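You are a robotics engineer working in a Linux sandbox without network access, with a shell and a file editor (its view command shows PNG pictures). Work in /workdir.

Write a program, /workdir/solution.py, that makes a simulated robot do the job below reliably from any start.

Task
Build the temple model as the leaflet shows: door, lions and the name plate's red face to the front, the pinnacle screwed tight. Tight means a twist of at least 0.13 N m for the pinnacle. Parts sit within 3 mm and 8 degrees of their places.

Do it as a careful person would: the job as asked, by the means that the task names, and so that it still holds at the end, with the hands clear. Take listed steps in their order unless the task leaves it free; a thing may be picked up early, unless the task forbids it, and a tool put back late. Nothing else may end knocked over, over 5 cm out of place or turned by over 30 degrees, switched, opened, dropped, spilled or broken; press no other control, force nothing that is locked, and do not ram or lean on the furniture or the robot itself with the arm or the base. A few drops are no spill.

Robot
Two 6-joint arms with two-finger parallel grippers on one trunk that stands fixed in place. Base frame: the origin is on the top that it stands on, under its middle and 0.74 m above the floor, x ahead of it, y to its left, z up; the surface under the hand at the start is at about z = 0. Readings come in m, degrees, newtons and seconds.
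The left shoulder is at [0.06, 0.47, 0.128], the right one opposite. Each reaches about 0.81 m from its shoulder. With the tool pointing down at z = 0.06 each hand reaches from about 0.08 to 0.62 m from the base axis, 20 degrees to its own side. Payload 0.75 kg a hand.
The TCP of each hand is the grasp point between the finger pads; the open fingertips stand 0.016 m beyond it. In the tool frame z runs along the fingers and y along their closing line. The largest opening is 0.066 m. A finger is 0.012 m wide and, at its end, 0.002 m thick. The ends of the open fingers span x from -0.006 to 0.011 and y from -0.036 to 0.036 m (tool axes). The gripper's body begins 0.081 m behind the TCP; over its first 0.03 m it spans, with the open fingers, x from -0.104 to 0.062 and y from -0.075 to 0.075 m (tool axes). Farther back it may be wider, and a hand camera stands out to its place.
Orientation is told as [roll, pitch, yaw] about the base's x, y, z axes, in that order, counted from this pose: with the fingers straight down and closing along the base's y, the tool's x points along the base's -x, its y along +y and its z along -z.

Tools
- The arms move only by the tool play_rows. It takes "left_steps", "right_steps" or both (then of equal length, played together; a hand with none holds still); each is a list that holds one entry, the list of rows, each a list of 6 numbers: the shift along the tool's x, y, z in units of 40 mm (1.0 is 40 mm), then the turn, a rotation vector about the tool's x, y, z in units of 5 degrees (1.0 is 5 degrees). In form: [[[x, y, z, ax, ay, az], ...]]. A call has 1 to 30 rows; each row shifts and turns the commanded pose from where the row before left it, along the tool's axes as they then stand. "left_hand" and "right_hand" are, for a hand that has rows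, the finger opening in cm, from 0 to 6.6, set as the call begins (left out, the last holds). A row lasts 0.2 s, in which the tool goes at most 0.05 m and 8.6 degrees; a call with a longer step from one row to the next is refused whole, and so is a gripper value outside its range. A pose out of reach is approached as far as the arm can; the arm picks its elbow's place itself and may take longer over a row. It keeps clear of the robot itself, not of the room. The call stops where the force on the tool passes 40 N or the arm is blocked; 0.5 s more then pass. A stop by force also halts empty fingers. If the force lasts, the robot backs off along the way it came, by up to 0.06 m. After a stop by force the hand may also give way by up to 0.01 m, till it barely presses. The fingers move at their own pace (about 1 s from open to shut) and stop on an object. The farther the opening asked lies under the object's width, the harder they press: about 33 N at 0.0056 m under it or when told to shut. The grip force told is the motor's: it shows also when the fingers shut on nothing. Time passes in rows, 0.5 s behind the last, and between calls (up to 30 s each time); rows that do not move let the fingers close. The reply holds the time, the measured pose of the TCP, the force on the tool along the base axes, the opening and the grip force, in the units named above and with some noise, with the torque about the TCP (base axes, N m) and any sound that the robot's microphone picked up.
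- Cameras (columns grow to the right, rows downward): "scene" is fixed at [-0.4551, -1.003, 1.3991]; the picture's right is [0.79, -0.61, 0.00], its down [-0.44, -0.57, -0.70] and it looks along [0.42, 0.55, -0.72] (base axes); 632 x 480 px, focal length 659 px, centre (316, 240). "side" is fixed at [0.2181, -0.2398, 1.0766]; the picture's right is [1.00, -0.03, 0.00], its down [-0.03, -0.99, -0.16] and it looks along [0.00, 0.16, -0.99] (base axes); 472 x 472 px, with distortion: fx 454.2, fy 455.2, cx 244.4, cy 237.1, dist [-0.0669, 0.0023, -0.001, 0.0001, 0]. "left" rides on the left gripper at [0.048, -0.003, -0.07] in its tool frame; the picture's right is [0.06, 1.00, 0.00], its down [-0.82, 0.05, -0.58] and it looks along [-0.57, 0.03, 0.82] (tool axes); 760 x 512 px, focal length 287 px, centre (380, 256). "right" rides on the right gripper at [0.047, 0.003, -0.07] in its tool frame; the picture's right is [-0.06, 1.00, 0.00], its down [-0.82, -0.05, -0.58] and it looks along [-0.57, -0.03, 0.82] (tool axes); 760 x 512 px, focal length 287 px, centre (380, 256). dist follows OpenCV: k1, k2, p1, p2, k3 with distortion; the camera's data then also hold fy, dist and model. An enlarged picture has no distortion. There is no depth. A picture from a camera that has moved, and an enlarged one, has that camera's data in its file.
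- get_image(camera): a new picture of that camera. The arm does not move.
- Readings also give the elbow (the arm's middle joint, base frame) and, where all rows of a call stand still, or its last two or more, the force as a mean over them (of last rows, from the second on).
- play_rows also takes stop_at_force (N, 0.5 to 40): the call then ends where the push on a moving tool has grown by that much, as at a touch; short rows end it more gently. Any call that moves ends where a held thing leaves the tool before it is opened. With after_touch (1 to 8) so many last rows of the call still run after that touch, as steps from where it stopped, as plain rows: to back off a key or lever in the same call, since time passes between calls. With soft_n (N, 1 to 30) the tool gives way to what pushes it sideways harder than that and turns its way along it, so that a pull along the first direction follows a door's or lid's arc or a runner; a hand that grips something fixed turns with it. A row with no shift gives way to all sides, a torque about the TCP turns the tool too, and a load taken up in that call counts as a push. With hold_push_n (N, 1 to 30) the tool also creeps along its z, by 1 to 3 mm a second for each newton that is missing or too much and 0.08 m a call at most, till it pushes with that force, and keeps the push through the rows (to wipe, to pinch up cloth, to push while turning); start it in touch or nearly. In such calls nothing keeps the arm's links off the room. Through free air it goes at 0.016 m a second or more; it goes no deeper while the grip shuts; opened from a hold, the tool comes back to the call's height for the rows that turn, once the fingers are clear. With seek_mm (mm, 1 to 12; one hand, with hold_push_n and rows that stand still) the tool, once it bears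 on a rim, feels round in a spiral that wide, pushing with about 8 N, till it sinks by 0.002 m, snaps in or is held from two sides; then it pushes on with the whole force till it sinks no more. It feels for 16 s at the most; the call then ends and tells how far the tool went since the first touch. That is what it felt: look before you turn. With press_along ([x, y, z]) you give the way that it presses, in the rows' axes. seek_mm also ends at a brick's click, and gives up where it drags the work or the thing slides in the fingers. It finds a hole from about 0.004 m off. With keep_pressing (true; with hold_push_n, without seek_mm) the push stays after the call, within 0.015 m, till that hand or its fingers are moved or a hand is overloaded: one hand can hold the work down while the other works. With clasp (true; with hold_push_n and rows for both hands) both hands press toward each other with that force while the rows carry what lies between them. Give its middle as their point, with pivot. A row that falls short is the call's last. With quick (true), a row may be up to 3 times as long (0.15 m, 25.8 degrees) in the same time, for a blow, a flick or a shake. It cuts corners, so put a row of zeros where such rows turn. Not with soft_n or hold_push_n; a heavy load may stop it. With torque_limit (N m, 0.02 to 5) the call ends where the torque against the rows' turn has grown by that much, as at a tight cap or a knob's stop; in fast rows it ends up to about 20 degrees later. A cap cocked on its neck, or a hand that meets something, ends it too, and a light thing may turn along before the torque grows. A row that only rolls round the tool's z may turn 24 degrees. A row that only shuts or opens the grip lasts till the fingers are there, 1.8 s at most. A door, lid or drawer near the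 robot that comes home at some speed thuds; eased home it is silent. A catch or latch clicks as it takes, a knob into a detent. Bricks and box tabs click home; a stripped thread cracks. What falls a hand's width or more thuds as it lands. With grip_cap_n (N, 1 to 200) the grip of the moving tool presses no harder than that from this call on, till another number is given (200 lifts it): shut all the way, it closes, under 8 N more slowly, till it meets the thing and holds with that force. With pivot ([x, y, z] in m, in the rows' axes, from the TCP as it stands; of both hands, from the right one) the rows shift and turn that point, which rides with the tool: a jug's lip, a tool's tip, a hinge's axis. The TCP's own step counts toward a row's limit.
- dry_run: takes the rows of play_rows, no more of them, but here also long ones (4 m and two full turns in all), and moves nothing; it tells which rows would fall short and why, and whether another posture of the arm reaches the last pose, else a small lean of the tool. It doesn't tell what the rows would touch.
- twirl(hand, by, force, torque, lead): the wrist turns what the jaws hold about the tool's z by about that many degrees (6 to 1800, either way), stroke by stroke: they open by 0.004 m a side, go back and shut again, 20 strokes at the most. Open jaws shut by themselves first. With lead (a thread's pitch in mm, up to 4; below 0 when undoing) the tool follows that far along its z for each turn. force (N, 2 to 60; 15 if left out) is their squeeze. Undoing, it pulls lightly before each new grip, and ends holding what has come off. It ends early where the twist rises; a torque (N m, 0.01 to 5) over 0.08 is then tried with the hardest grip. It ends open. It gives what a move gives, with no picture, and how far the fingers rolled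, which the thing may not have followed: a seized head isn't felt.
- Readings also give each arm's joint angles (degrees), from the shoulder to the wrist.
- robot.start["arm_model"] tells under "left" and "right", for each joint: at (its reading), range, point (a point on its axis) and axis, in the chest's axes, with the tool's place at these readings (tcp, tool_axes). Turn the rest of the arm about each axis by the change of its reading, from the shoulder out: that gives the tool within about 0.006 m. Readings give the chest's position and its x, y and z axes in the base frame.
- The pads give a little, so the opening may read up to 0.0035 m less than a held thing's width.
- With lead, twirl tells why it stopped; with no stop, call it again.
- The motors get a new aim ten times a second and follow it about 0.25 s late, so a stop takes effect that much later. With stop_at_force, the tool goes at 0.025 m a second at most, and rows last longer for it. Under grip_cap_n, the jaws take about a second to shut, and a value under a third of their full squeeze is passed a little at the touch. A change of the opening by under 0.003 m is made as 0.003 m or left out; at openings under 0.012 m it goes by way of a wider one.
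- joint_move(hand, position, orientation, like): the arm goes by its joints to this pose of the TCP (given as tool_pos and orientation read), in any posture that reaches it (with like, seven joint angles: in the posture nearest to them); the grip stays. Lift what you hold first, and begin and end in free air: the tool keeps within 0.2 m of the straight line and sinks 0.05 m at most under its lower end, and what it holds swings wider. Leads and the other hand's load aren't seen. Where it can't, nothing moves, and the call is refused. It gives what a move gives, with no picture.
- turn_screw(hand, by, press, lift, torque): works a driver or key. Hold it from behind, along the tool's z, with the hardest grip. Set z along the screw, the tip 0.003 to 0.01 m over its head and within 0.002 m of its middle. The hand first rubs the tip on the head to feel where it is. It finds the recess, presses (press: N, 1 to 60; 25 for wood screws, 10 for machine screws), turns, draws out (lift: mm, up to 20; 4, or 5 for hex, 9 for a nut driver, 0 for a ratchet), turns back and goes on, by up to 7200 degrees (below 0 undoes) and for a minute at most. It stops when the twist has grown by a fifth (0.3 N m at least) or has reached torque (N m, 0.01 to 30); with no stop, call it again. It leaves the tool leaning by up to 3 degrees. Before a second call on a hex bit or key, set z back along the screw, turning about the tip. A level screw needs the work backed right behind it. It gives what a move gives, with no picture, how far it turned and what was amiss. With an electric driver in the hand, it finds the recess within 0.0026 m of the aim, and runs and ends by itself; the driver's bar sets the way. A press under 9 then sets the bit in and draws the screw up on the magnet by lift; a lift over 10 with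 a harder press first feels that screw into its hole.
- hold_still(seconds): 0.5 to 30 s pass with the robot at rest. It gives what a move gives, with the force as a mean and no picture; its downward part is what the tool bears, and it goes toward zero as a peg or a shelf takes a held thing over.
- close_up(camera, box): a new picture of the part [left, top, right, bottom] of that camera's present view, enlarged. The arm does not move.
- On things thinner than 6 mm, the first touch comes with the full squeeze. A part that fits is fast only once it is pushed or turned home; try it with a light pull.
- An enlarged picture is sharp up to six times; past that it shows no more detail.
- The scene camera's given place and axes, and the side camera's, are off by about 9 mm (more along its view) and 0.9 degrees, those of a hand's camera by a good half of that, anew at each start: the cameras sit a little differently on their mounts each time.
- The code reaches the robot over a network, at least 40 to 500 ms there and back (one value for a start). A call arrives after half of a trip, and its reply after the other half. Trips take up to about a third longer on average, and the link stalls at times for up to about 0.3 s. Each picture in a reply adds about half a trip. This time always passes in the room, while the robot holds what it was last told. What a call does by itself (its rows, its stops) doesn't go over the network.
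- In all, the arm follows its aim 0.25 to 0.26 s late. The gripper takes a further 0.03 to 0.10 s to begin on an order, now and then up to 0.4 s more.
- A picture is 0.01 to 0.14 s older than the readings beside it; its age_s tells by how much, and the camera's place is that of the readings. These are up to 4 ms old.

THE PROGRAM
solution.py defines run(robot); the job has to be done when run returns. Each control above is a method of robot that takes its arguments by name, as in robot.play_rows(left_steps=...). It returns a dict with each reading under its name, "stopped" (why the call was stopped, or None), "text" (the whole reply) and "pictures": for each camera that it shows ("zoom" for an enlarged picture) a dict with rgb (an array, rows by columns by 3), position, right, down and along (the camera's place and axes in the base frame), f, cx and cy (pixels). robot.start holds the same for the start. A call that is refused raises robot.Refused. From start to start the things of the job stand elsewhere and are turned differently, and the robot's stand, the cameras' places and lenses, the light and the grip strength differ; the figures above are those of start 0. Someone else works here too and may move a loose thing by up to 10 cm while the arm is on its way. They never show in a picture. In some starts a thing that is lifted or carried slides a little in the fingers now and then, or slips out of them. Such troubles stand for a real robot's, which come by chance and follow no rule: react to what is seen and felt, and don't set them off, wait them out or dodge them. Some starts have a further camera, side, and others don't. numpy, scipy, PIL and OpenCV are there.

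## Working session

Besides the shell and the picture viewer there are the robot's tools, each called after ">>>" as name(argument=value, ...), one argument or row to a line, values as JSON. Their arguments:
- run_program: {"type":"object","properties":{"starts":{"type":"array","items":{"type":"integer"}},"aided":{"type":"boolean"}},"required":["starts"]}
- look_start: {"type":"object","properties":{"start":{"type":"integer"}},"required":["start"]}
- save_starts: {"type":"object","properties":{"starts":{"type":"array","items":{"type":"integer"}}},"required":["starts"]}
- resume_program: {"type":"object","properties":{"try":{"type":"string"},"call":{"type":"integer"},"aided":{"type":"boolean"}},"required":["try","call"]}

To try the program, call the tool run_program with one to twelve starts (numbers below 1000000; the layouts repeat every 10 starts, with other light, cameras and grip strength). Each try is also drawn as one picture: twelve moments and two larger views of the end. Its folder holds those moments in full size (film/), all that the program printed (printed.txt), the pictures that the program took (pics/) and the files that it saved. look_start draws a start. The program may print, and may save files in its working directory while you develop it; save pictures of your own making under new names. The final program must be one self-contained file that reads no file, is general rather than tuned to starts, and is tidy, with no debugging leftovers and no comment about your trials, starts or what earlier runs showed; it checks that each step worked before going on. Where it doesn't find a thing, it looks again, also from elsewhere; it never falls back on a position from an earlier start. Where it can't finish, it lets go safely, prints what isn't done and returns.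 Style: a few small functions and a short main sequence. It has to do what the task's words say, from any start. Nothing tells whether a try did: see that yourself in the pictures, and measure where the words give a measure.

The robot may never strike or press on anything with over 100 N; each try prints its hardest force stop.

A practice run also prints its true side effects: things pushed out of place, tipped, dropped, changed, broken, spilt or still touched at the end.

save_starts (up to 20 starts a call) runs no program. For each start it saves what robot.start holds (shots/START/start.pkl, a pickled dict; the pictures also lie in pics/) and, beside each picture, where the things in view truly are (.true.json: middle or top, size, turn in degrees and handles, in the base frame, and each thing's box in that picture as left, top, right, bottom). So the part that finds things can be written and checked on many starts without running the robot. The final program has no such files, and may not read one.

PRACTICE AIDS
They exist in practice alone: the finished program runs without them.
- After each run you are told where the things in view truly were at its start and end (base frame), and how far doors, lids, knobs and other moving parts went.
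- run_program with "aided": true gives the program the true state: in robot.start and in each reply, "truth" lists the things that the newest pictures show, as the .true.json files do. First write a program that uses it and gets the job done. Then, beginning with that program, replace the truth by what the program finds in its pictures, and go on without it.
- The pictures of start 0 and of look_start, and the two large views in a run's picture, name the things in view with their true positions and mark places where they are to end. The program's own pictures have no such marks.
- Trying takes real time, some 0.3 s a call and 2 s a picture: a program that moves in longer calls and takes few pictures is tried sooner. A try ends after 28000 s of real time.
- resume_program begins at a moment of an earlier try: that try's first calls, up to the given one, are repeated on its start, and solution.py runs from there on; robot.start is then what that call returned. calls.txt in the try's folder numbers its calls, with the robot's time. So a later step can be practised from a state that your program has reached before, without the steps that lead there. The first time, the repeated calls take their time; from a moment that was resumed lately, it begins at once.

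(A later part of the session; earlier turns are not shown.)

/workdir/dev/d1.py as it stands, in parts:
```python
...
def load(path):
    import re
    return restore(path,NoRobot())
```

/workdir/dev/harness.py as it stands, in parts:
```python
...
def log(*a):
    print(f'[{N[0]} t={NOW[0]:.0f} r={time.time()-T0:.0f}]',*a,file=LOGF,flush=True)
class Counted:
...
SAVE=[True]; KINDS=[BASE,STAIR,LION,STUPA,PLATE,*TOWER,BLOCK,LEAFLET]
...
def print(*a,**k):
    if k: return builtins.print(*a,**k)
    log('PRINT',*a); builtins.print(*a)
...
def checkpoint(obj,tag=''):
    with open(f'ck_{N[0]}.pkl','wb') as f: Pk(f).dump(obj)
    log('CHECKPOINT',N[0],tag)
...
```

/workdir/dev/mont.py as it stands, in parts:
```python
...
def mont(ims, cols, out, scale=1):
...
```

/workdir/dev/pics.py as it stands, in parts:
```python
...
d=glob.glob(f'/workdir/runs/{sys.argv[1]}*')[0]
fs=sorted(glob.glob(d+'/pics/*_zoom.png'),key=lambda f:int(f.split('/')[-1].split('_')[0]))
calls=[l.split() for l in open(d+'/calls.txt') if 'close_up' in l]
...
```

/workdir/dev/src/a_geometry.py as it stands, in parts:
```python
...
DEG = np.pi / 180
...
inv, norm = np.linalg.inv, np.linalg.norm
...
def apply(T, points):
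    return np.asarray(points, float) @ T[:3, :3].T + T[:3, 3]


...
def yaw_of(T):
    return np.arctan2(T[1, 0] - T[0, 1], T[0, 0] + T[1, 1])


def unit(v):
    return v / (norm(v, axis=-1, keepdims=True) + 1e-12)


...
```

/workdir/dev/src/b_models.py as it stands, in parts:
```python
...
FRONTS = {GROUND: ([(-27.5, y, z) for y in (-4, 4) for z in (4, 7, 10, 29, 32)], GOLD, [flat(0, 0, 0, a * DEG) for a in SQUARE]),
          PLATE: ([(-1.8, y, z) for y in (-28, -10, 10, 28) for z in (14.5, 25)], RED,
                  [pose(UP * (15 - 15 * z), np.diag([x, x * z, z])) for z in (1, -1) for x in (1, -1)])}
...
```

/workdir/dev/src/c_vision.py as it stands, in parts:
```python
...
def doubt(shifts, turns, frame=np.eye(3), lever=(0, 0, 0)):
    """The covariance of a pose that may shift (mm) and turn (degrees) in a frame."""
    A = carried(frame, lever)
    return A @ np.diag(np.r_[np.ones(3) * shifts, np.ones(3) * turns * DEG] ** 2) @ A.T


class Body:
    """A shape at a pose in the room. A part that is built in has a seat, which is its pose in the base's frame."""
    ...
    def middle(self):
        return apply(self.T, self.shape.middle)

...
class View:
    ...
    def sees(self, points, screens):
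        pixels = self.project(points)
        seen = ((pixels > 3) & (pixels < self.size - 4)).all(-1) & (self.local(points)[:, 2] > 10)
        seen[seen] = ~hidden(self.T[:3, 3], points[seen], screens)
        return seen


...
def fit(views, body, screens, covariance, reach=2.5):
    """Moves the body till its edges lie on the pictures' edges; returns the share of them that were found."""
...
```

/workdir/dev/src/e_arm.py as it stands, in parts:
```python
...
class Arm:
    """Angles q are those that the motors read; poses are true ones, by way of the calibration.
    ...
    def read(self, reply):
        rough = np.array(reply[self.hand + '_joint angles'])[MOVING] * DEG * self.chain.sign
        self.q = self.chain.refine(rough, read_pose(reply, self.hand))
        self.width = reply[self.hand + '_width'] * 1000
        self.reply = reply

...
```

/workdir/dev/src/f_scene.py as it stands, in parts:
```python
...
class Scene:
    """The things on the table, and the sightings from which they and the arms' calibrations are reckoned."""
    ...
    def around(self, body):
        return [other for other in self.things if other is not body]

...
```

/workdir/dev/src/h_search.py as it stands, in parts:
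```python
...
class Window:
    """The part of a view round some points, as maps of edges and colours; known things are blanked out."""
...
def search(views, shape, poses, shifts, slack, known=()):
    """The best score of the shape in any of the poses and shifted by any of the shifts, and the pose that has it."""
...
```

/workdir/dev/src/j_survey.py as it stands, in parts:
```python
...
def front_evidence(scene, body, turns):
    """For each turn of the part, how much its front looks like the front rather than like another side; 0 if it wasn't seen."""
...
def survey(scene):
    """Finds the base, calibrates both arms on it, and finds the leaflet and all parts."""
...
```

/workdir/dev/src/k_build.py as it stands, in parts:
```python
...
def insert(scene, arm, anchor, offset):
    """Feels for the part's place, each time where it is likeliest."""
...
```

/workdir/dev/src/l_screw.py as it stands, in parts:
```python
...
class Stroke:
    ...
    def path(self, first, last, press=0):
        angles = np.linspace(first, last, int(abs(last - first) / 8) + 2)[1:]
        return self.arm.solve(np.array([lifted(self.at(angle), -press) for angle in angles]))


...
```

View /workdir/runs/039_start209/film.png

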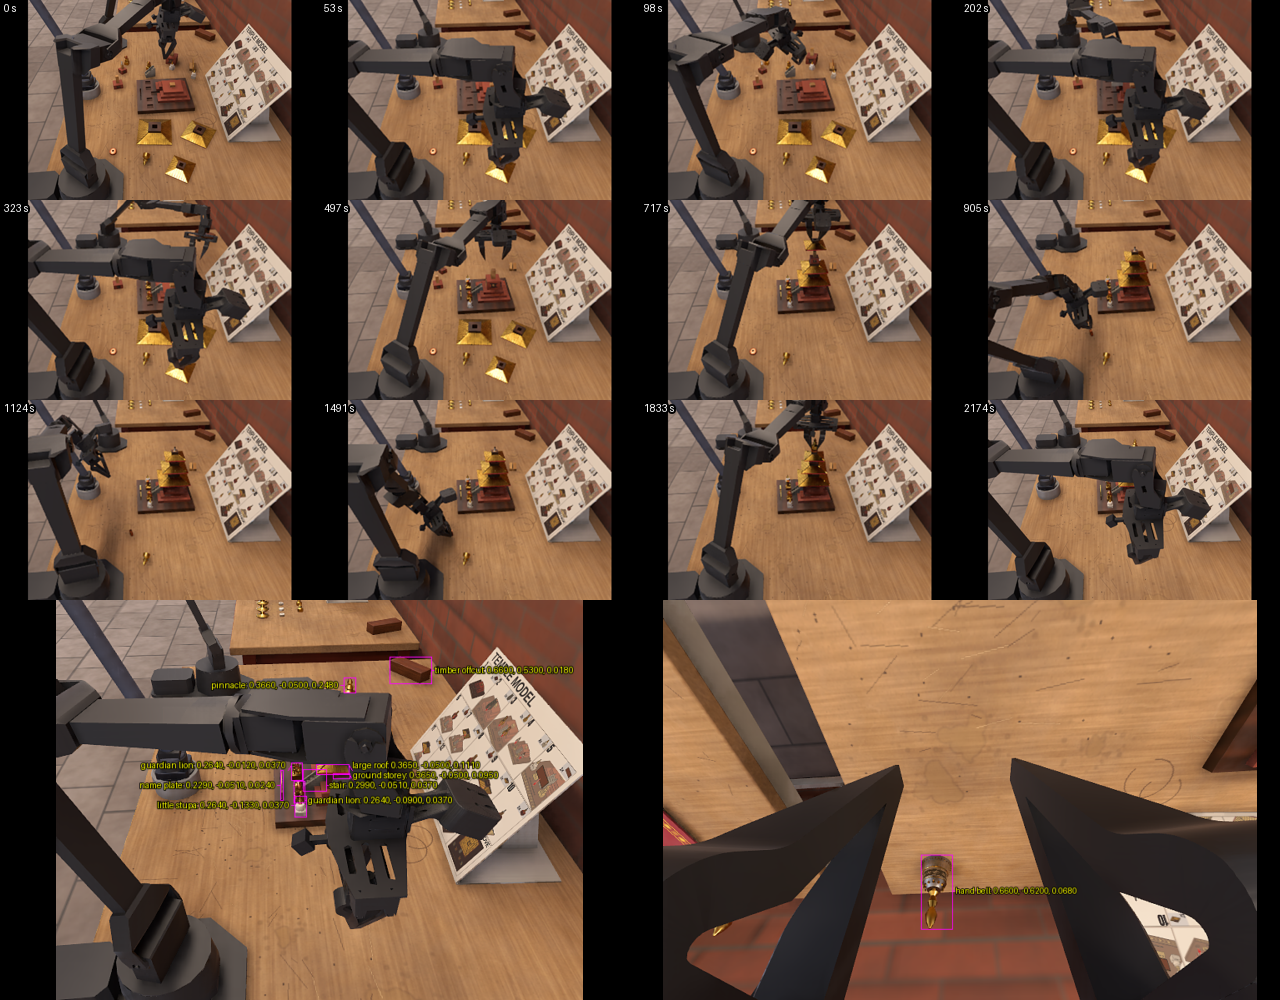

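```bash
cd /workdir/dev; cat show.py; grep -n "FRONTS" -A22 src/b_models.py | head -70; grep -n close_up ../runs/039_start209/calls.txt | awk '{print $1,$2}' | cut -d: -f2 | tr '\n' ';' | cut -c1-1800; ls ../runs/039_start209/pics | head -8; grep -n "class Window" -A48 src/c_vision.py src/h_search.py | cut -d- -f3- | head -80
```

```text
import sys,glob,cv2,numpy as np
sys.path.insert(0,'/workdir/dev')
from mont import mont
d=glob.glob(f'/workdir/runs/{sys.argv[1]}*')[0]; ims=[]
for n in sys.argv[2].split(','):
    for k in (range(int(n.split('-')[0]),int(n.split('-')[1])+1) if '-' in n else [int(n)]):
        for f in glob.glob(f'{d}/fit_{k:03d}_*'):
            im=cv2.imread(f)[...,::-1]; s=float(sys.argv[4]) if len(sys.argv)>4 else .7
            im=np.ascontiguousarray(cv2.resize(im,None,fx=s,fy=s,interpolation=cv2.INTER_AREA)); cv2.putText(im,str(k),(5,20),0,.7,(0,255,255),2); ims.append(im)
mont(ims,int(sys.argv[3]) if len(sys.argv)>3 else 3,'/workdir/dev/m.png')
139:FRONTS = {GROUND: ([(-27.5, y, z) for y in (-4, 4) for z in (4, 7, 10, 29, 32)], GOLD, [flat(0, 0, 0, a * DEG) for a in SQUARE]),
140-          PLATE: ([(-1.8, y, z) for y in (-28, -10, 10, 28) for z in (14.5, 25)], RED,
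141-                  [pose(UP * (15 - 15 * z), np.diag([x, x * z, z])) for z in (1, -1) for x in (1, -1)])}
142-
143-
144-# ---------------------------------------------------------------- the gripper (in the tool's frame)
145-
146-PADS = np.array([3.0, 0, 11])
147-GRIPPER_BODY = Shape([box((-25, 25), 150, (-112, -80)), box((-60, 45), 90, (-235, -95)), box((-104, -55), 46, (-140, -93)),
148-                      box((25, 70), 36, (-105, -62))])
149-
150-
151-def finger_solids(width, sections):
152-    """Both fingers, from sections of (z, x from, x to, inner y, outer y)."""
153-    return [Solid([(x, side * (width / 2 + y), z) for z, x0, x1, y0, y1 in pair for x in (x0, x1) for y in (y0, y1)])
154-            for side in (-1, 1) for pair in zip(sections, sections[1:])]
155-
156-
157-@functools.lru_cache(None)
158-def fingers(width):
159-    return Shape(finger_solids(width, [(16, -3, 9.5, 0, 2), (-14, -13.5, 14, 3, 20), (-41, -28, 28, 4, 28), (-80, -28, 25, 4, 36)]))
160-
161-
5 9.0;6 9.3;9 13.6;10 13.8;13 17.5;14 17.8;17 23.5;18 23.8;22 32.9;23 33.2;26 37.7;27 38.0;30 42.1;31 42.3;34 45.8;35 46.1;40 58.3;41 58.6;44 63.1;45 63.4;48 71.0;49 71.3;52 76.0;53 76.2;56 80.9;57 81.2;60 85.3;61 85.6;64 89.0;65 89.3;68 93.0;69 93.3;72 98.2;73 98.5;76 103.8;79 108.8;82 114.1;85 119.4;90 131.0;91 131.3;94 136.7;97 140.9;100 146.2;103 152.0;106 185.4;112 194.2;116 200.8;117 201.9;125 214.1;128 221.0;132 227.7;136 234.3;137 234.9;147 248.5;150 253.4;154 259.9;158 267.8;159 268.4;166 279.0;169 285.9;174 292.8;178 302.0;179 302.6;188 315.5;191 323.1;195 329.3;199 339.1;200 339.6;211 354.9;214 360.8;219 367.8;224 378.8;225 379.0;233 389.1;253 415.2;254 415.5;257 421.9;261 433.3;265 447.2;268 453.2;273 460.3;277 469.2;278 469.7;287 482.6;292 495.8;295 503.9;299 509.8;304 521.4;312 533.7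;315 536.8;319 545.7;323 551.5;328 563.9;329 564.4;338 578.2;341 581.3;345 587.9;349 593.8;353 602.3;361 615.1;365 626.5;369 638.0;375 646.5;380 661.1;381 661.6;398 684.8;402 697.2;405 703.7;409 709.0;413 717.6;425 735.1;429 747.4;432 755.1;436 760.8;444 774.3;447 779.1;448 779.4;451 785.1;452 785.4;455 790.3;456 790.5;460 802.3;461 802.6;464 809.9;467 815.5;470 831.8;473 837.5;474 837.8;477 841.8;478 842.1;481 846.8;482 847.1;485 851.2;486 851.4;489 855.9;490 856.2;493 868.2;496 874.1;499 907.7;502 914.7;503 915.0;506 918.5;507 918.7;510 923.2;511 923.5;514 927.5;515 927.8;518 938.2;521 954.4;524 961.1;527 966.8;530 1001.1;533 1005.9;534 1006.2;537 1010.9;538 1011.1;541 1015.2;542 1015.5;546 1026.4;547 1026.7;550 1036.2;553 1042.0;556 1051.2;560 1064.4;561 1064.7;564 1068.1;565 1068.4;568 1072.1;569 1072.3;572 1076.2;573 1076.5;576 1087.0;579 1102.1;582 1126.4;585 1133.9;588 1144.1;589 1144.3;592 1148.4;593 1148.7;596 1153.2;597 1153.4;600 1157.1;601 1157.4;604 1161.2;605 1161
000_left.json
000_left.png
000_right.json
000_right.png
000_scene.json
000_scene.png
000_side.json
000_side.png
src/h_search.py:41:class Window:
    """The part of a view round some points, as maps of edges and colours; known things are blanked out."""

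    def __init__(self, view, points, slack, known):
        pixels, scale = view.project(points), min(view.scale(points.mean(0)), view.f / 60)
        self.view, self.low = view, np.clip(pixels.min(0), 0, view.size - 40).astype(int)
        high = np.clip(pixels.max(0), self.low + 40, view.size).astype(int)
        self.zoom, self.slack = np.clip(2.5 / (slack * scale), 0.1, 1), np.clip(slack * scale, 1.7, 2.5)
        self.rgb = cv2.resize(view.rgb[self.low[1]:high[1], self.low[0]:high[0]], None, fx=self.zoom, fy=self.zoom,
                              interpolation=cv2.INTER_AREA)
        free = np.ones(self.rgb.shape[:2], np.float32)
        for body in [*view.blind, *known]:
            for solid in body.shape.solids:
                corners = apply(body.T, solid.points)
                if view.local(corners)[:, 2].max() > 10:
                    cv2.fillConvexPoly(free, cv2.convexHull(np.clip(self.pixels(corners), -2e4, 2e4).astype(np.int32)), 0)
        self.free = cv2.erode(free, np.ones((3, 3)), borderValue=0)
        hue = np.clip((chroma(cv2.GaussianBlur(self.rgb, (0, 0), 0.8)) - view.arm.table) * 50 + 60.5, 0, 120).astype(int)
        self.colours = colour_table()[:, hue[..., 0], hue[..., 1]]

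    def edges(self):
        return edge_maps(self.rgb, self.slack)

    def pixels(self, points):
        return (self.view.project(points) - self.low + 0.5) * self.zoom - 0.5

    def read(self, maps, layers, points, shifts):
        """For each shift of the points, the mean of what their layers hold, and the share of them that show."""
        pixels = np.clip(self.pixels(points + shifts[:, None]) + 0.5, 0, np.array(self.free.shape[::-1]) - 1).astype(int)
        u, v = pixels[..., 0], pixels[..., 1]
        free = self.free[v, u]
        return np.array([(maps[layers, v, u] * free).sum(1), free.sum(1)]) / max(1, len(points))

    def scores(self, shape, T, shifts):
        """Edge and colour evidence for the shape at each shift from a pose."""
        eye = apply(inv(T), self.view.T[:3, 3])
        points, along = visible_edges(shape, eye, shape.reach / 10)
        points, faces = apply(T, points), visible_faces(shape, eye, 70)
        du, dv = (self.pixels(points + along @ T[:3, :3].T * 0.1) - self.pixels(points)).T
        return [self.read(self.edges, np.round(np.arctan2(du, -dv) / np.pi * BINS).astype(int) % BINS, points, shifts),
                self.read(self.colours, faces[:, 7].astype(int), apply(T, faces[:, :3]), shifts)]


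def visible_faces(shape, eye, count):
    rows = shape.faces
    area = np.maximum(0, (unit(eye - rows[:, :3]) * rows[:, 3:6]).sum(1)) * rows[:, 6]
    rows = rows[spread(len(rows)) * area.sum() < area * count]
    return rows[~shape.hides(eye, rows[:, :3])]
```

```bash
cd /workdir/dev; ls ../runs/039_start209/pics | sed -n '9,20p'; ls ../runs/039_start209/pics | grep -c png; cat mont.py; python - <<'E'
import glob,json,cv2,numpy as np
from mont import mont
d='/workdir/runs/039_start209'
calls=[int(l.split()[0]) for l in open(d+'/calls.txt') if 'close_up' in l]
fs=sorted(f for f in glob.glob(d+'/pics/*.png') if not f.split('/')[-1].startswith('000'))
print(len(calls),len(fs),fs[:3])
print(open(fs[0][:-3]+'json').read()[:600])
E
```

```text
006_zoom.json
006_zoom.png
007_zoom.json
007_zoom.png
011_zoom.json
011_zoom.png
012_zoom.json
012_zoom.png
015_zoom.json
015_zoom.png
016_zoom.json
016_zoom.png
286
import pickle, numpy as np, sys
from PIL import Image
def mont(ims, cols, out, scale=1):
    w=max(i.shape[1] for i in ims); h=max(i.shape[0] for i in ims)
    rows=(len(ims)+cols-1)//cols
    M=np.zeros((rows*h,cols*w,3),np.uint8)
    for k,i in enumerate(ims):
        if i.ndim==2: i=np.dstack([i]*3)
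        M[(k//cols)*h:(k//cols)*h+i.shape[0],(k%cols)*w:(k%cols)*w+i.shape[1]]=i
    im=Image.fromarray(M)
    if scale!=1: im=im.resize((int(im.width*scale),int(im.height*scale)),Image.LANCZOS)
    im.save(out)
if __name__=='__main__':
    S=[pickle.load(open(f'shots/{s}/start.pkl','rb')) for s in range(20)]
    mont([s['pictures']['scene']['rgb'] for s in S[2:11]],3,'dev/m_scene.png')
282 282 ['/workdir/runs/039_start209/pics/006_zoom.png', '/workdir/runs/039_start209/pics/007_zoom.png', '/workdir/runs/039_start209/pics/011_zoom.png']
{"position": [0.3339, 0.2365, 0.4008], "right": [0.5204, 0.8529, -0.042], "down": [0.7299, -0.4188, 0.5402], "along": [0.4431, -0.3118, -0.8405], "f": 573.3, "cx": 760.0, "cy": 512.0, "age_s": 0.042}
```

```bash
cd /workdir/dev; cat > pv.py <<'E'
# pv.py RUN X,Y,Z R FIRST LAST [cols]: crops round a point from all of a run's pictures that show it
import glob,json,cv2,numpy as np,sys
from mont import mont
d=glob.glob('/workdir/runs/'+sys.argv[1]+'*')[0]; p=np.array([float(v) for v in sys.argv[2].split(',')])/1000; R=float(sys.argv[3])/1000
ims=[]
for f in sorted(glob.glob(d+'/pics/*_zoom.png'),key=lambda f:int(f.split('/')[-1].split('_')[0])):
    n=int(f.split('/')[-1].split('_')[0])
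    if not int(sys.argv[4])<=n<=int(sys.argv[5]): continue
    j=json.load(open(f[:-3]+'json')); v=p-j['position']; z=v@j['along']
    if z<0.03: continue
    u=v@j['right']/z*j['f']+j['cx']; w=v@j['down']/z*j['f']+j['cy']; im=cv2.imread(f)[...,::-1]
    if not(0<u<im.shape[1] and 0<w<im.shape[0]): continue
    s=110/(R/z*j['f'])
    c=cv2.warpAffine(np.ascontiguousarray(im),np.array([[s,0,110-s*u],[0,s,110-s*w]]),(220,220))
    cv2.putText(c,f'{n} '+' '.join('%d'%x for x in -v*1000),(3,14),0,.45,(0,255,255),1); ims.append(c)
mont(ims,int(sys.argv[6]) if len(sys.argv)>6 else 6,'/workdir/dev/m.png'); print(len(ims))
E
python pv.py 039_start209 505,168,20 75 0 300
```

```text
10
```

View /workdir/dev/m.png

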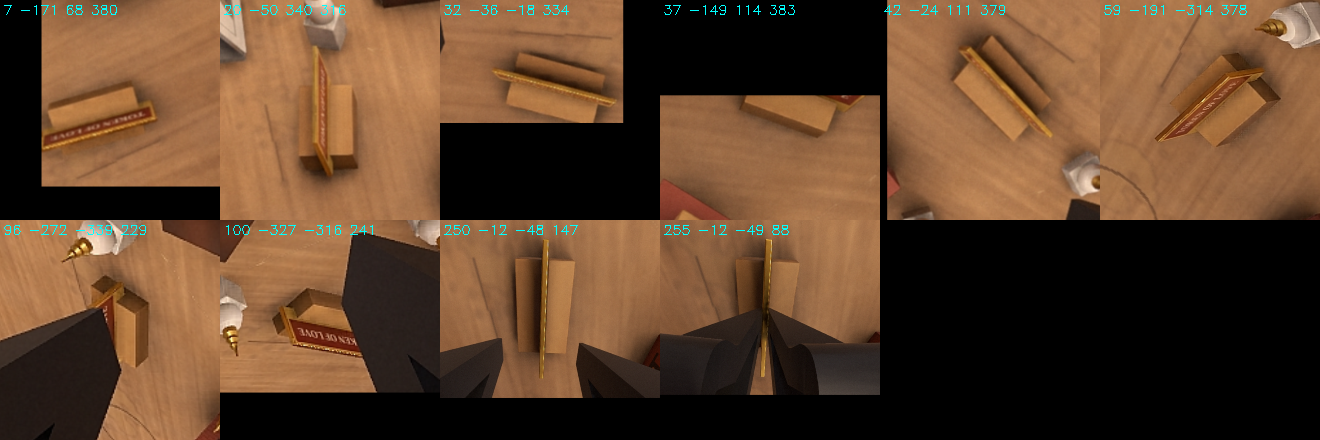

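```bash
cd /workdir/dev; python pv.py 039_start209 229,-51,28 70 255 1200 6; ls ../runs/039_start209/pics | sort -n | grep png | tr '\n' ' ' | sed 's/_zoom.png//g' | cut -c1-700; sed -n 236,290p ../runs/039_start209/calls.txt | tr '\n' ';'
```

```text
53
000_left.png 000_right.png 000_scene.png 000_side.png 006 007 011 012 015 016 020 021 027 028 032 033 036 037 041 042 048 049 053 054 059 060 063 065 068 069 073 074 078 079 083 084 088 089 093 096 100 104 110 111 115 119 122 126 130 137 141 142 152 155 160 164 165 176 180 184 189 190 197 201 206 211 212 221 225 229 233 234 246 250 255 260 261 270 291 292 295 300 305 308 313 317 318 328 333 337 341 346 355 358 362 367 372 373 382 386 390 394 398 407 411 415 422 427 428 446 450 453 457 462 474 478 481 486 494 497 498 501 502 505 506 511 512 515 518 521 524 525 529 530 533 534 537 538 541 542 545 548 552 555 556 559 560 563 564 567 568 571 575 578 581 584 588 589 592 593 596 597 601 602 605 60
236 393.5 s play_rows;237 394.9 s play_rows;238 396.2 s play_rows;239 397.9 s play_rows;240 399.6 s play_rows;241 400.5 s play_rows;242 401.9 s play_rows;243 403.6 s play_rows;244 404.5 s play_rows;245 405.6 s play_rows;246 407.3 s play_rows;247 408.6 s play_rows;248 409.9 s play_rows;249 411.0 s play_rows;250 411.8 s play_rows;251 412.9 s play_rows;252 415.0 s play_rows;253 415.2 s close_up;254 415.5 s close_up;255 417.2 s joint_move;256 421.7 s play_rows;257 421.9 s close_up;258 423.1 s joint_move;259 430.1 s play_rows;260 433.2 s play_rows;261 433.3 s close_up;262 436.7 s joint_move;263 443.5 s play_rows;264 447.0 s play_rows;265 447.2 s close_up;266 448.3 s joint_move;267 453.0 s play_rows;268 453.2 s close_up;269 455.9 s play_rows;270 457.6 s play_rows;271 458.9 s play_rows;272 460.1 s play_rows;273 460.3 s close_up;274 462.5 s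 play_rows;275 463.4 s joint_move;276 469.0 s play_rows;277 469.2 s close_up;278 469.7 s close_up;279 471.8 s play_rows;280 473.1 s play_rows;281 474.4 s play_rows;282 476.1 s play_rows;283 477.8 s play_rows;284 478.7 s play_rows;285 479.8 s play_rows;286 482.4 s play_rows;287 482.6 s close_up;288 483.7 s joint_move;289 489.5 s play_rows;290 490.4 s joint_move;
```

View /workdir/dev/m.png

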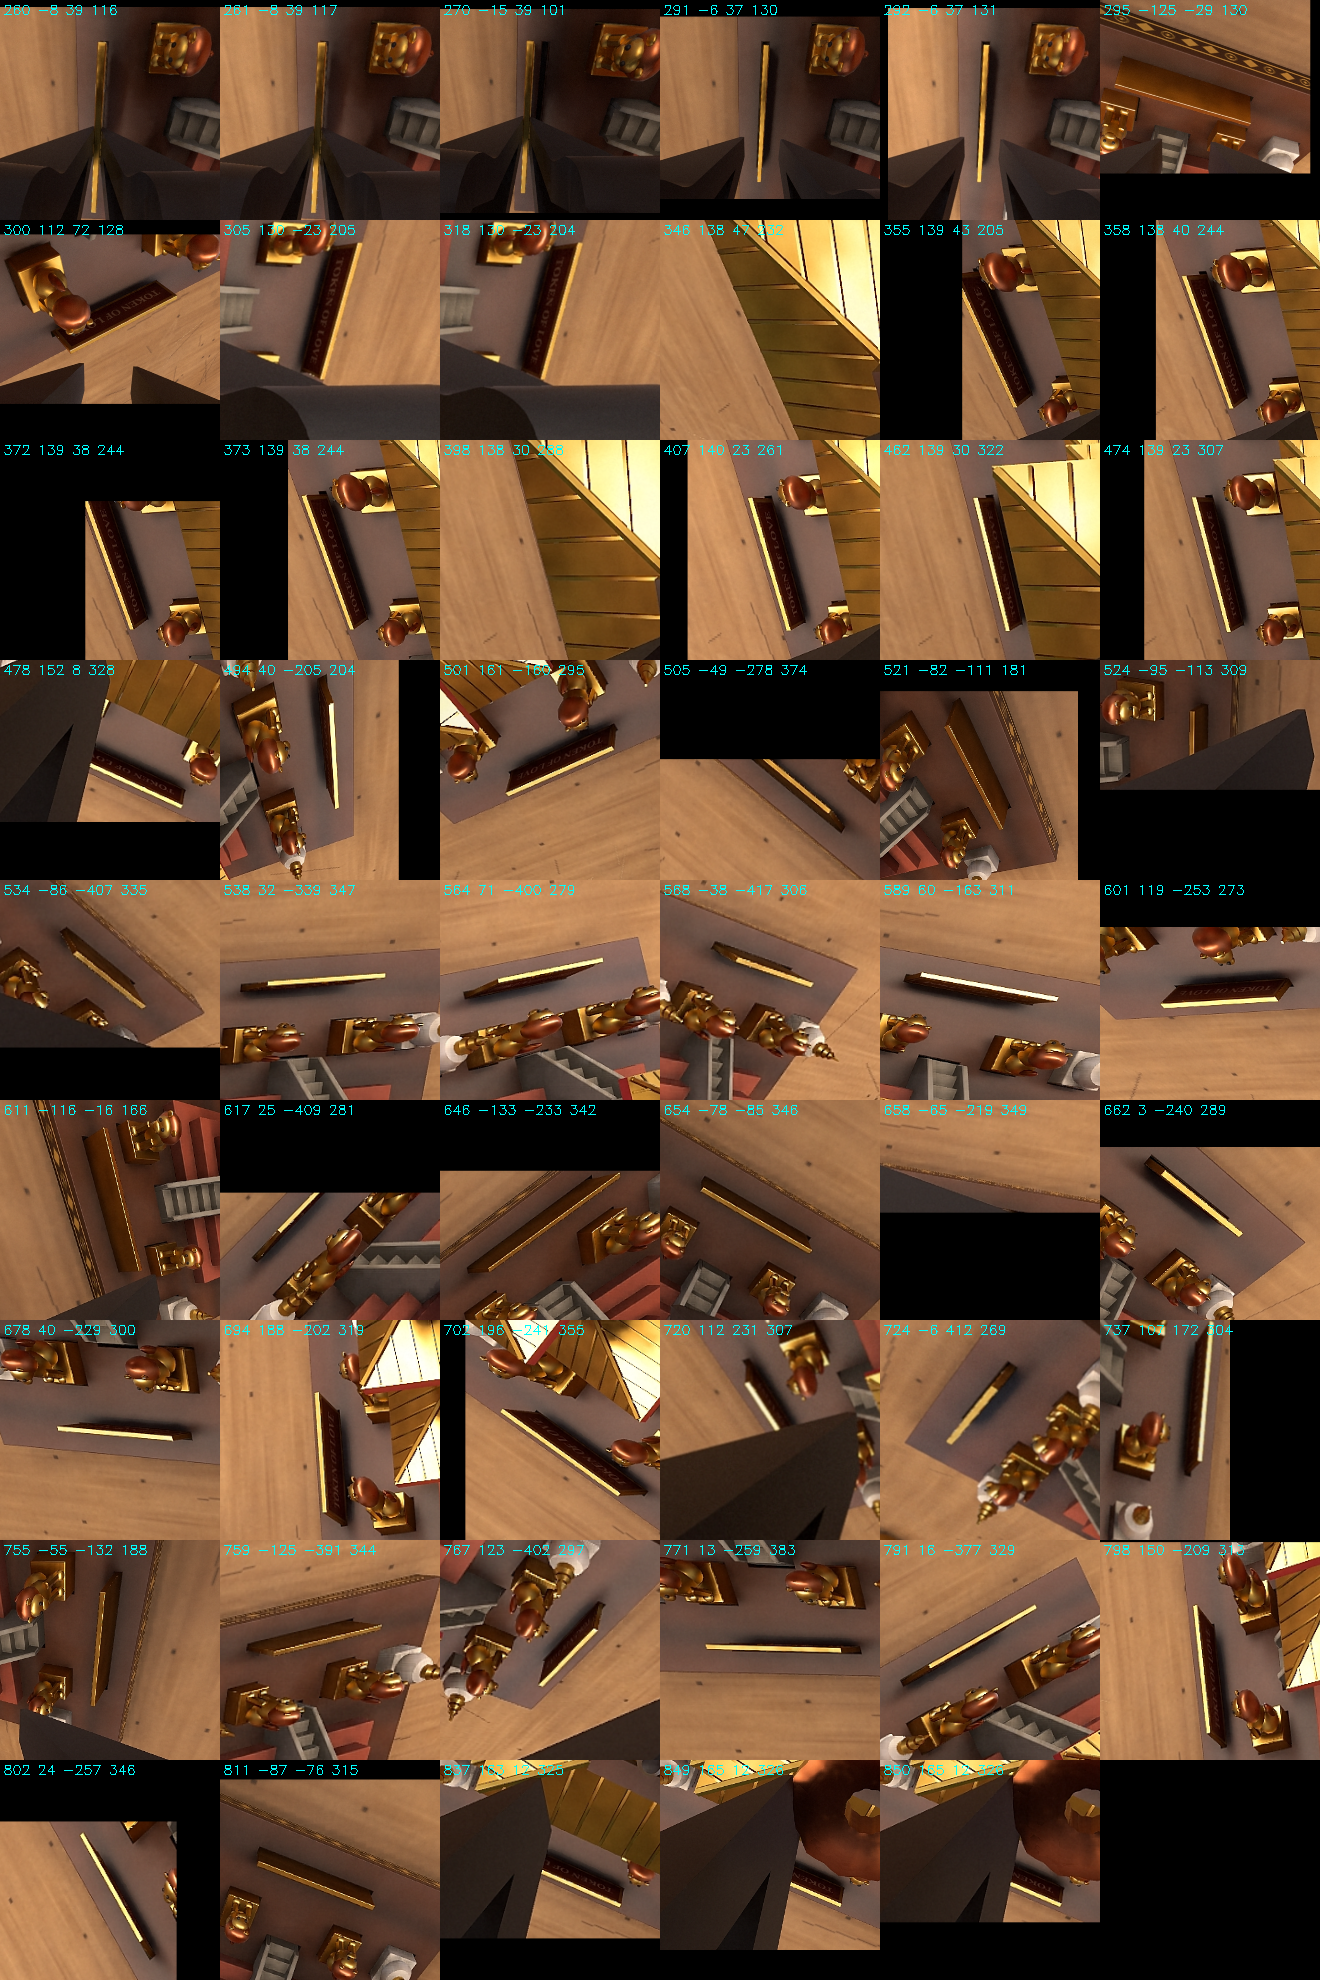

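```bash
cd /workdir/dev; cat d1.py; cat lib.py; sed -n 1,60p harness.py; for r in 033 034 035 036; do for d in ../runs/${r}_*; do echo -n "$(basename $d):$(grep -a 'CHECKPOINT.*survey' $d/log.txt 2>/dev/null | awk '{print $5}') "; done; echo; done; df -h /workdir | tail -1; sed -n 1,40p src/h_search.py
```

```text
import sys,os
os.makedirs('/tmp/w',exist_ok=True); os.chdir('/tmp/w'); sys.path.insert(0,'/workdir/dev')
exec(open('/workdir/dev/lib.py').read()); exec(open('/workdir/dev/harness.py').read())
print=builtins.print
class NoRobot: pass
def load(path):
    import re
    return restore(path,NoRobot())
# dev helpers: loads all the source parts into this namespace
import glob as _g, os, pickle, sys, time, json
for _f in sorted(_g.glob('/workdir/dev/src/*.py')):
    exec(compile(open(_f).read(), _f, 'exec'))
from mont import mont
np.set_printoptions(precision=2,suppress=True,linewidth=170)
def draw(view,bodies,screens=(),spacing=3,col=(0,255,0),scale=1):
    im=np.ascontiguousarray(view.rgb.astype(np.uint8))
    if scale!=1: im=cv2.resize(im,None,fx=scale,fy=scale,interpolation=cv2.INTER_CUBIC if scale>1 else cv2.INTER_AREA)
    for b in bodies:
        _,px,_=outline(view,b,[o for o in list(bodies)+list(screens) if o is not b],spacing/scale)
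        for u,v in (px+0.5)*scale-0.5: im[int(round(v)):int(round(v))+2,int(round(u))]=col
    return im
# dev harness: logging, overlays, checkpoints.  exec'd after lib
import builtins
LOGF=open('log.txt','w'); N=[0]; T0=time.time(); NOW=[0]; PIC=[0]; U6=np.array([1,1,1,DEG,DEG,DEG])
def log(*a):
    print(f'[{N[0]} t={NOW[0]:.0f} r={time.time()-T0:.0f}]',*a,file=LOGF,flush=True)
class Counted:
    def __init__(s,r): s._r=r; s.start=r.start; s.Refused=r.Refused; s.truth={}
    def __getattr__(s,n):
        if n.startswith('_'): raise AttributeError(n)
        def call(**k):
            N[0]+=1
            try: r=getattr(s._r,n)(**k)
            except s.Refused as e: log('REFUSED',n,e); raise
            NOW[0]=r.get('t',NOW[0])
            if r.get('stopped'): log('STOPPED',n,r['stopped'])
            if 'truth' in r: s.truth=r['truth']
            t=r.get('text','')
            for line in t.split('\n'):
                if any(w in line.lower() for w in('sound','heard','thud','click','crack')): log('TEXT',line)
            if n=='twirl' or k.get('seek_mm'): log('TEXT',t)
            return r
        return call
def wrap(owner,name,after):
    f=getattr(owner,name) if isinstance(owner,type) else owner[name]
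    def g(*a,**k):
        n=N[0]; r=f(*a,**k); after(r,N[0]-n,*a,**k); return r
    setattr(owner,name,g) if isinstance(owner,type) else owner.__setitem__(name,g)
SAVE=[True]; KINDS=[BASE,STAIR,LION,STUPA,PLATE,*TOWER,BLOCK,LEAFLET]
def kname(body): return next((k.name for k in KINDS if k.shape is body.shape),'tips').replace(' ','_')
LAST={}
_refit=refit
def refit(views,body,screens,cov,*a):
    T=body.T; m=_refit(views,body,screens,cov,*a); view=views[0]
    if sys._getframe(1).f_code.co_name=='inspect': LAST.update(m=m,T=body.T)
    elif SAVE[0]:
        PIC[0]+=1; name=kname(body); who=sys._getframe(1).f_code.co_name
        log(f'  fit {PIC[0]} {who} {name} {view.arm.hand} m={m:.2f}'+(f" s={LAST.pop('s'):.2f}" if 's' in LAST else ''),gap(body.T,T)/U6)
        cv2.imwrite(f'fit_{PIC[0]:03d}_{name}.jpg',draw(view,[body],screens,5)[...,::-1],[1,88])
    return m
wrap(globals(),'search',lambda r,n,*a,**k:LAST.update(s=r[0]))
wrap(globals(),'measure',lambda r,n,s,v,b,*a:log('  measure',kname(b),None if r is None else gap(r.T,b.T)/U6))
wrap(globals(),'find',lambda r,n,s,v,k,*a:log(' find',k.name,round(r[0],2),None if r[1] is None else (r[1][:3,3].round(),round(yaw_of(r[1])/DEG),round(np.arccos(min(1,r[1][2,2]))/DEG))))
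wrap(globals(),'front_evidence',lambda r,n,s,b,t:log(' front',b.kind.name,r))
wrap(globals(),'calibrate',lambda r,n,s,a:log('CAL',a.hand,a.errors[:6]/DEG,a.errors[12:18]/U6,s.base.T[:3,3],yaw_of(s.base.T)/DEG))
def lean(T): return round(np.arccos(np.clip(-T[2,2],-1,1))/DEG)
wrap(globals(),'next_move',lambda r,n,s,b,*a:log('PLAN',b.kind.name,b.T[:3,3].round(),r.arm.hand,'lean',lean(b.T@r.grasp),r.goal is not None and (lean(r.goal@r.grasp),r.goal[:3,3].round()),'rock',round(rotvec(r.rock[:3,:3])[1]/DEG),apply(r.grasp,PADS).round(),r.direct))
wrap(globals(),'plan_hand_over',lambda r,n,s,g,seat:log('PLAN OVER',r[0][:3,3].round(),'giver',lean(r[0]@inv(g.load.T)),g.solve(r[0]@inv(g.load.T))/DEG,'taker',lean(r[0]@r[1].grasp),r[1].arm.solve(r[0]@r[1].grasp)/DEG,lean(seat@r[1].grasp),apply(r[1].grasp,PADS).round()))
wrap(globals(),'review',lambda r,n,s:log('REVIEWED',n))
wrap(globals(),'insert',lambda r,n,s,a,an,o:log(' down',gap(held_pose(a),an.T@o)/U6,a.reply[a.hand+'_wrist_force']))
wrap(globals(),'check_seat',lambda r,n,s,a,b,g:log('SEAT',b.kind.name,r,tru(*[k for k in NAMES if NAMES[k] is b.kind],robot=a.robot)))
wrap(globals(),'is_at',lambda r,n,b,g,ray:log('  is_at',r,b.middle-apply(g,b.shape.middle),b.T[:3,2]@g[:3,:2]/DEG,apply(inv(g)@b.T,(0,0,30)) if b.kind is PLATE else ''))
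wrap(Scene,'move',lambda r,n,s,b,T,c:sys._getframe(2).f_code.co_name=='sight' and log('  MOVED',b.kind.name,T[:3,3],yaw_of(T)/DEG))
wrap(Arm,'settle',lambda r,n,a,T,p,tol:(n or not r) and log('  settle',r,n,gap(T@pose(p),a.tool()@pose(p))/U6))
wrap(Arm,'grip',lambda r,n,a,w,*x,**k:log('  grip',round(w,1),'->',a.width,a.reply[a.hand+'_grasp_force']))
wrap(globals(),'rub',lambda r,n,a,*p:log(' rub',gap(held_pose(a),p[-1])/U6,a.width))
wrap(globals(),'enter',lambda r,n,a,*x,**k:log(' enter',r,'F',a.reply[a.hand+'_wrist_force']))
wrap(globals(),'go',lambda r,n,s,a,q,*x,**k:log('  go',a.hand,n,a.tool()[:3,3].round()))
wrap(globals(),'wind',lambda r,n,s,t:log(' wind',r,s.lean,np.array(t[-n:]),gap(s.arm.tool()@pose(PADS),pose(s.point))[:3],tru('pinnacle','small roof',robot=s.arm.robot)))
def tru(*names,robot): return [(t['name'][:5],t['centre'],t['yaw'],t['tilt']) for t in robot.truth if t['name'] in names]
def print(*a,**k):
033_start120:78 033_start121:77 033_start122:77 033_start123:78 033_start125:86 033_start127:78 033_start129:77 033_start135:127 033_start137:78 033_start139:75 
034_start137: 
035_start140:104 035_start141:105 035_start142:103 035_start143:104 035_start145:111 035_start147:104 035_start149:108 035_start150:104 
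036_start160:107 036_start161:106 036_start162:102 036_start163:105 036_start164:105 036_start165:126 036_start166:104 036_start167:108 036_start168:107 036_start169:105 036_start175:113 036_start177:106 
/dev/vda        252G   17G   65G  21% /


# ---------------------------------------------------------------- searching pictures for a shape

BINS = 8
HUES = {GOLD: [(-0.25, -0.1), (-0.12, -0.33), (0.03, -0.5), (0.17, -0.38), (0.2, -0.65), (0.3, -0.8), (0.2, -0.9), (0.3, -1.1),
               (0.45, -0.72), (0.48, -0.9)],
        RED: [(0.33, 0.12), (0.45, 0.02), (0.55, -0.15), (0.7, -0.12), (0.8, -0.25), (0.65, -0.3), (0.9, -0.1), (1.05, -0.1),
              (1.17, 0), (1.0, 0.1), (1.17, 0.2)],
        PALE: [(-0.17, 0.24), (-0.28, 0.38)],
        DARK: [(-0.06, 0.27), (0.07, 0.18), (0.2, 0.05)], WOOD: [(0.03, -0.13), (0.15, -0.25)],
        COPPER: [(0.2, -0.1), (0.37, -0.18), (0.53, -0.3), (0.6, -0.5), (0.6, -0.7)]}


def chroma(rgb):
    """Red and blue against green, which neither shade nor exposure changes much."""
    logs = np.log(np.asarray(rgb, np.float32) + 8)
    return logs[..., ::2] - logs[..., 1:2]


@functools.lru_cache(None)
def colour_table():
    """How like each colour, and last how like the table top, a chroma is; chromas count from the table top's."""
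    hues = np.moveaxis(np.mgrid[-60:61, -60:61], 0, -1) / 50
    bare = np.exp(-(hues ** 2).sum(-1) / 0.08 ** 2)
    near = [np.exp(-((hues[:, :, None] - HUES[colour]) ** 2).sum(-1).min(-1) / 0.15 ** 2) for colour in sorted(HUES)]
    return np.array([*(np.array(near) * (1 - bare)), bare], np.float32)


def edge_maps(rgb, slack):
    """For each direction of the normal, how much more an edge within so many pixels runs that way than any other."""
    smooth = cv2.GaussianBlur(np.asarray(rgb, np.float32), (0, 0), 0.8)
    slope = cv2.Sobel(smooth, -1, 1, 0, ksize=1) + 1j * cv2.Sobel(smooth, -1, 0, 1, ksize=1)
    double = (slope ** 2).sum(2) / (smooth.mean(2) + 60) ** 2
    clear, angle = np.abs(double) / (np.abs(double) + 0.11 ** 2), np.angle(double)
    maps = [clear * np.exp(2.5 * (np.cos(angle - 2 * np.pi * k / BINS) - 1)) for k in range(BINS)]
    maps = np.array([cv2.GaussianBlur(cv2.dilate(m, np.ones((3, 3))), (0, 0), slack / 2) for m in maps])
    return maps - 0.7 * maps.mean(0)
```

```bash
cd /workdir/dev; cat > ../solution.py <<'E'
import sys
sys.path.insert(0,'/workdir/dev')
exec(open('/workdir/dev/lib.py').read()); exec(open('/workdir/dev/harness.py').read())
def run(robot):
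    robot=Counted(robot)
    scene=Scene([Arm(robot,h) for h in('left','right')])
    survey(scene); checkpoint(scene,'survey')
E
cat > fr1.py <<'E'
exec(open('/workdir/dev/d1.py').read())
import glob,re
SAVE[0]=False
def per_view(scene,body):
    turns=np.array([t for t in FRONTS[body.kind][2] if t[2,2]>0]); points,colour,_=FRONTS[body.kind]; rows=[]
    for i,view in enumerate(body.views):
        seen=Body(body.shape,body.T)
        if not view.sees(body.middle[None],view.blind)[0]: continue
        m=fit([view],seen,scene.around(body),doubt(2,1))
        if m<0.35: continue
        w=Window(view,seen.points,0.5,())
        for k,T in enumerate(seen.T@turns):
            where,slant=apply(T,points),unit(view.T[:3,3]-seen.middle)@-T[:3,0]
            if slant>0.4 and view.sees(where,scene.around(body)).all():
                r=w.read(w.colours,colour,where,np.zeros((1,3)))[:,0]
                rows.append(f'{round(yaw_of(body.T@turns[k])/DEG)}:v{i} m{m:.2f} s{slant:.2f} d{norm(view.T[:3,3]-seen.middle):.0f} {r[0]:.2f}/{r[1]:.1f}')
    return rows,turns
if __name__=='__main__':
  for d in sorted(sum([glob.glob('/workdir/runs/'+a+'*') for a in sys.argv[2:]],[])):
    m=re.search(r'CHECKPOINT (\d+) survey',open(d+'/log.txt').read())
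    if not m: continue
    try: scene=load(f'{d}/ck_{m[1]}.pkl')
    except Exception as e: print(d,e); continue
    for b in scene.things:
        if b.kind.name==sys.argv[1]:
            rows,turns=per_view(scene,b)
            print(d[-8:],front_evidence(scene,b,turns),' | '.join(rows))
E
export OMP_NUM_THREADS=1 OPENBLAS_NUM_THREADS=1; python fr1.py 'name plate' 035 036
```

```text
start140 [0.36 0.  ] -8:v11 m0.53 s0.53 d457 0.76/1.0
start141 [0. 0.] 
start142 [0. 0.] 
start143 [0.33 0.  ] 12:v3 m0.75 s0.54 d480 0.89/1.0 | 12:v10 m0.71 s0.57 d502 0.78/1.0 | 12:v22 m0.60 s0.49 d393 0.33/1.0
start145 [0.41 0.  ] 18:v12 m0.65 s0.53 d384 0.82/1.0
start147 [0.45 0.  ] -5:v6 m0.52 s0.57 d435 0.83/1.0 | -5:v11 m0.63 s0.60 d458 0.80/1.0
start149 [0.43 0.  ] -11:v6 m0.67 s0.56 d421 0.80/1.0 | -11:v11 m0.76 s0.58 d448 0.80/1.0
start150 [0.33 0.  ] -8:v10 m0.56 s0.44 d343 0.29/0.6 | -8:v13 m0.59 s0.52 d452 0.83/1.0
start160 [0.46 0.  ] -8:v13 m0.78 s0.56 d510 0.87/1.0
start161 [0. 0.] 
start162 [0.51 0.  ] 24:v5 m0.60 s0.69 d515 0.67/0.8 | 24:v12 m0.56 s0.53 d429 0.74/0.9 | 24:v28 m0.58 s0.56 d386 0.87/1.0
start163 [0.42 0.  ] 12:v0 m0.58 s0.52 d480 0.76/1.0 | 12:v27 m0.75 s0.68 d420 0.80/1.0
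start164 [0.41 0.  ] -30:v19 m0.63 s0.57 d430 0.76/1.0 | -30:v28 m0.79 s0.64 d500 0.78/1.0
start165 [0.45 0.  ] 18:v21 m0.80 s0.58 d448 0.86/1.0
start166 [0.41 0.  ] 0:v6 m0.64 s0.53 d374 0.77/1.0 | 0:v11 m0.54 s0.56 d501 0.83/1.0 | 0:v23 m0.63 s0.54 d471 0.64/1.0 | 0:v30 m0.58 s0.44 d564 0.81/1.0
start167 [0.37 0.  ] -5:v27 m0.57 s0.47 d546 0.78/1.0
start168 [0.39 0.  ] -5:v10 m0.73 s0.45 d473 0.78/1.0 | -5:v19 m0.65 s0.44 d605 0.75/1.0
start169 [0. 0.] 
start175 [0.21 0.  ] 18:v9 m0.74 s0.42 d444 0.59/1.0
start177 [-0.09  0.  ] -5:v0 m0.63 s0.41 d374 0.10/0.8 | -5:v3 m0.60 s0.46 d442 0.30/1.0
```

>>> run_program(
  starts=[209],
  aided=true,
)

```text
start 209: the program ran to its end; ended at 152 s after 103 calls; force stops 0; side effects: none; picture: runs/040_start209/film.png
truly, at the start (base frame, m): stair middle [0.279, 0.114, 0.025], turned -77.0 degrees; guardian lion middle [0.278, 0.171, 0.025], turned -51.0 degrees; guardian lion middle [0.164, 0.234, 0.025], turned -110.0 degrees; little stupa middle [0.396, 0.166, 0.025], turned -45.0 degrees; little stupa middle [0.49, 0.079, 0.025], turned -26.0 degrees; name plate middle [0.505, 0.168, 0.02], turned -100.0 degrees; ground storey middle [0.404, 0.236, 0.041], turned 159.0 degrees; large roof middle [0.272, -0.257, 0.015], turned -96.0 degrees; middle storey middle [0.126, 0.039, 0.03], turned 100.0 degrees; middle roof middle [0.432, -0.282, 0.013], turned -126.0 degrees; top storey middle [0.144, 0.157, 0.032], turned -144.0 degrees; small roof middle [0.342, -0.422, 0.013], turned -31.0 degrees; lotus ring middle [0.125, -0.336, 0.004], turned -61.0 degrees; pinnacle middle [0.232, -0.382, 0.008], turned -152.0 degrees; temple base middle [0.328, -0.05, 0.033], turned -90.0 degrees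; slotted block middle [0.505, 0.168, 0.007], turned -100.0 degrees
truly, at the end (base frame, m): stair middle [0.279, 0.114, 0.025], turned -77.0 degrees; guardian lion middle [0.278, 0.171, 0.025], turned -51.0 degrees; guardian lion middle [0.164, 0.234, 0.025], turned -110.0 degrees; little stupa middle [0.396, 0.166, 0.025], turned -45.0 degrees; little stupa middle [0.49, 0.079, 0.025], turned -26.0 degrees; name plate middle [0.505, 0.168, 0.02], turned -100.0 degrees; ground storey middle [0.404, 0.236, 0.041], turned 159.0 degrees; large roof middle [0.272, -0.257, 0.015], turned -96.0 degrees; middle storey middle [0.126, 0.039, 0.03], turned 100.0 degrees; middle roof middle [0.432, -0.282, 0.013], turned -126.0 degrees; top storey middle [0.144, 0.157, 0.032], turned -144.0 degrees; small roof middle [0.342, -0.422, 0.013], turned -31.0 degrees; lotus ring middle [0.125, -0.336, 0.004], turned -61.0 degrees; pinnacle middle [0.232, -0.382, 0.008], turned -152.0 degrees; temple base middle [0.328, -0.05, 0.033], turned -90.0 degrees; slotted block middle [0.505, 0.168, 0.007], turned -100.0 degrees
```

```bash
cd /workdir/dev; export OMP_NUM_THREADS=1 OPENBLAS_NUM_THREADS=1; python fr1.py 'name plate' 040; python fr1.py 'ground storey' 040 035 036 | cut -c1-420
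```

```text
start209 [-0.15  0.  ] -11:v1 m0.55 s0.41 d421 0.14/1.0
start140 [ 0.   -0.29  0.    0.56] -107:v4 m0.64 s0.69 d453 0.00/1.0 | 73:v21 m0.71 s0.84 d565 0.92/1.0 | 73:v28 m0.70 s0.72 d525 0.93/1.0
start141 [ 0.    0.51 -0.26 -0.28] -95:v9 m0.84 s0.58 d418 0.00/1.0 | 175:v26 m0.78 s0.45 d324 0.01/1.0 | 85:v28 m0.79 s0.67 d453 0.91/1.0
start142 [ 0.   -0.27 -0.26 -0.29] 98:v3 m0.84 s0.43 d413 0.00/1.0 | -172:v25 m0.84 s0.64 d472 0.03/1.0 | -82:v25 m0.84 s0.40 d472 0.00/1.0 | -82:v28 m0.84 s0.46 d378 0.00/1.0
start143 [ 0.35 -0.27  0.   -0.29] -5:v5 m0.78 s0.48 d414 0.76/1.0 | 85:v12 m0.81 s0.51 d442 0.00/1.0 | -95:v25 m0.76 s0.75 d422 0.00/1.0
start145 [ 0.    0.   -0.28 -0.26] -40:v2 m0.83 s0.54 d375 0.00/1.0 | 50:v8 m0.84 s0.48 d350 0.00/0.8
start147 [ 0.    0.    0.   -0.29] -15:v6 m0.71 s0.77 d503 0.00/1.0 | -15:v8 m0.72 s0.68 d437 0.00/0.0
start149 [0. 0. 0. 0.] 
start150 [ 0.53  0.   -0.26  0.  ] -107:v9 m0.72 s0.41 d390 0.00/1.0 | 73:v26 m0.71 s0.82 d515 0.93/1.0
start160 [ 0.47  0.    0.   -0.27] -17:v13 m0.83 s0.50 d446 0.01/1.0 | 73:v21 m0.75 s0.74 d465 0.84/1.0 | 73:v28 m0.77 s0.60 d441 0.84/1.0
start161 [ 0.    0.   -0.27 -0.29] 175:v9 m0.75 s0.51 d390 0.01/1.0 | -95:v20 m0.72 s0.51 d424 0.00/0.5 | -95:v27 m0.80 s0.41 d416 0.00/1.0
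start162 [ 0.    0.   -0.27 -0.29] -82:v16 m0.86 s0.78 d622 0.00/1.0 | -172:v29 m0.80 s0.66 d405 0.02/1.0
start163 [ 0.    0.    0.   -0.28] 85:v19 m0.85 s0.73 d516 0.04/1.0 | 85:v30 m0.85 s0.76 d436 0.02/1.0
start164 [0. 0. 0. 0.] 
start165 [ 0.   -0.28  0.    0.  ] 50:v1 m0.56 s0.54 d176 0.00/1.0
start166 [ 0.    0.   -0.3   0.44] -27:v4 m0.74 s0.61 d417 0.00/1.0 | -27:v11 m0.74 s0.59 d443 0.00/1.0 | 63:v23 m0.69 s0.59 d469 0.84/1.0
start167 [ 0.    0.    0.   -0.31] -15:v0 m0.75 s0.57 d423 0.00/1.0 | -15:v15 m0.78 s0.61 d409 0.00/1.0 | -15:v27 m0.71 s0.51 d611 0.00/1.0
start168 [ 0.43 -0.3  -0.27 -0.29] 107:v8 m0.72 s0.46 d379 0.00/1.0 | 17:v10 m0.73 s0.48 d444 0.85/1.0 | 107:v10 m0.73 s0.42 d444 0.00/1.0 | -73:v19 m0.79 s0.75 d534 0.00/1.0 | -163:v23 m0.78 s0.41 d395 0.04/1.0 | -163:v29 m0.74 s0.44 d406 0.01/1.0
start169 [ 0.48 -0.26  0.    0.  ] -111:v2 m0.81 s0.49 d383 0.90/1.0 | -21:v14 m0.89 s0.49 d325 0.02/1.0
start175 [ 0.    0.   -0.28  0.  ] -40:v4 m0.72 s0.54 d377 0.00/1.0
start177 [ 0.   -0.26 -0.31  0.  ] -105:v8 m0.76 s0.55 d503 0.02/1.0 | -15:v8 m0.76 s0.56 d503 0.00/1.0 | -15:v11 m0.72 s0.44 d420 0.01/1.0 | -15:v12 m0.78 s0.49 d410 0.00/1.0
start209 [0.   0.   0.39 0.  ] -111:v6 m0.72 s0.68 d411 0.78/1.0
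```

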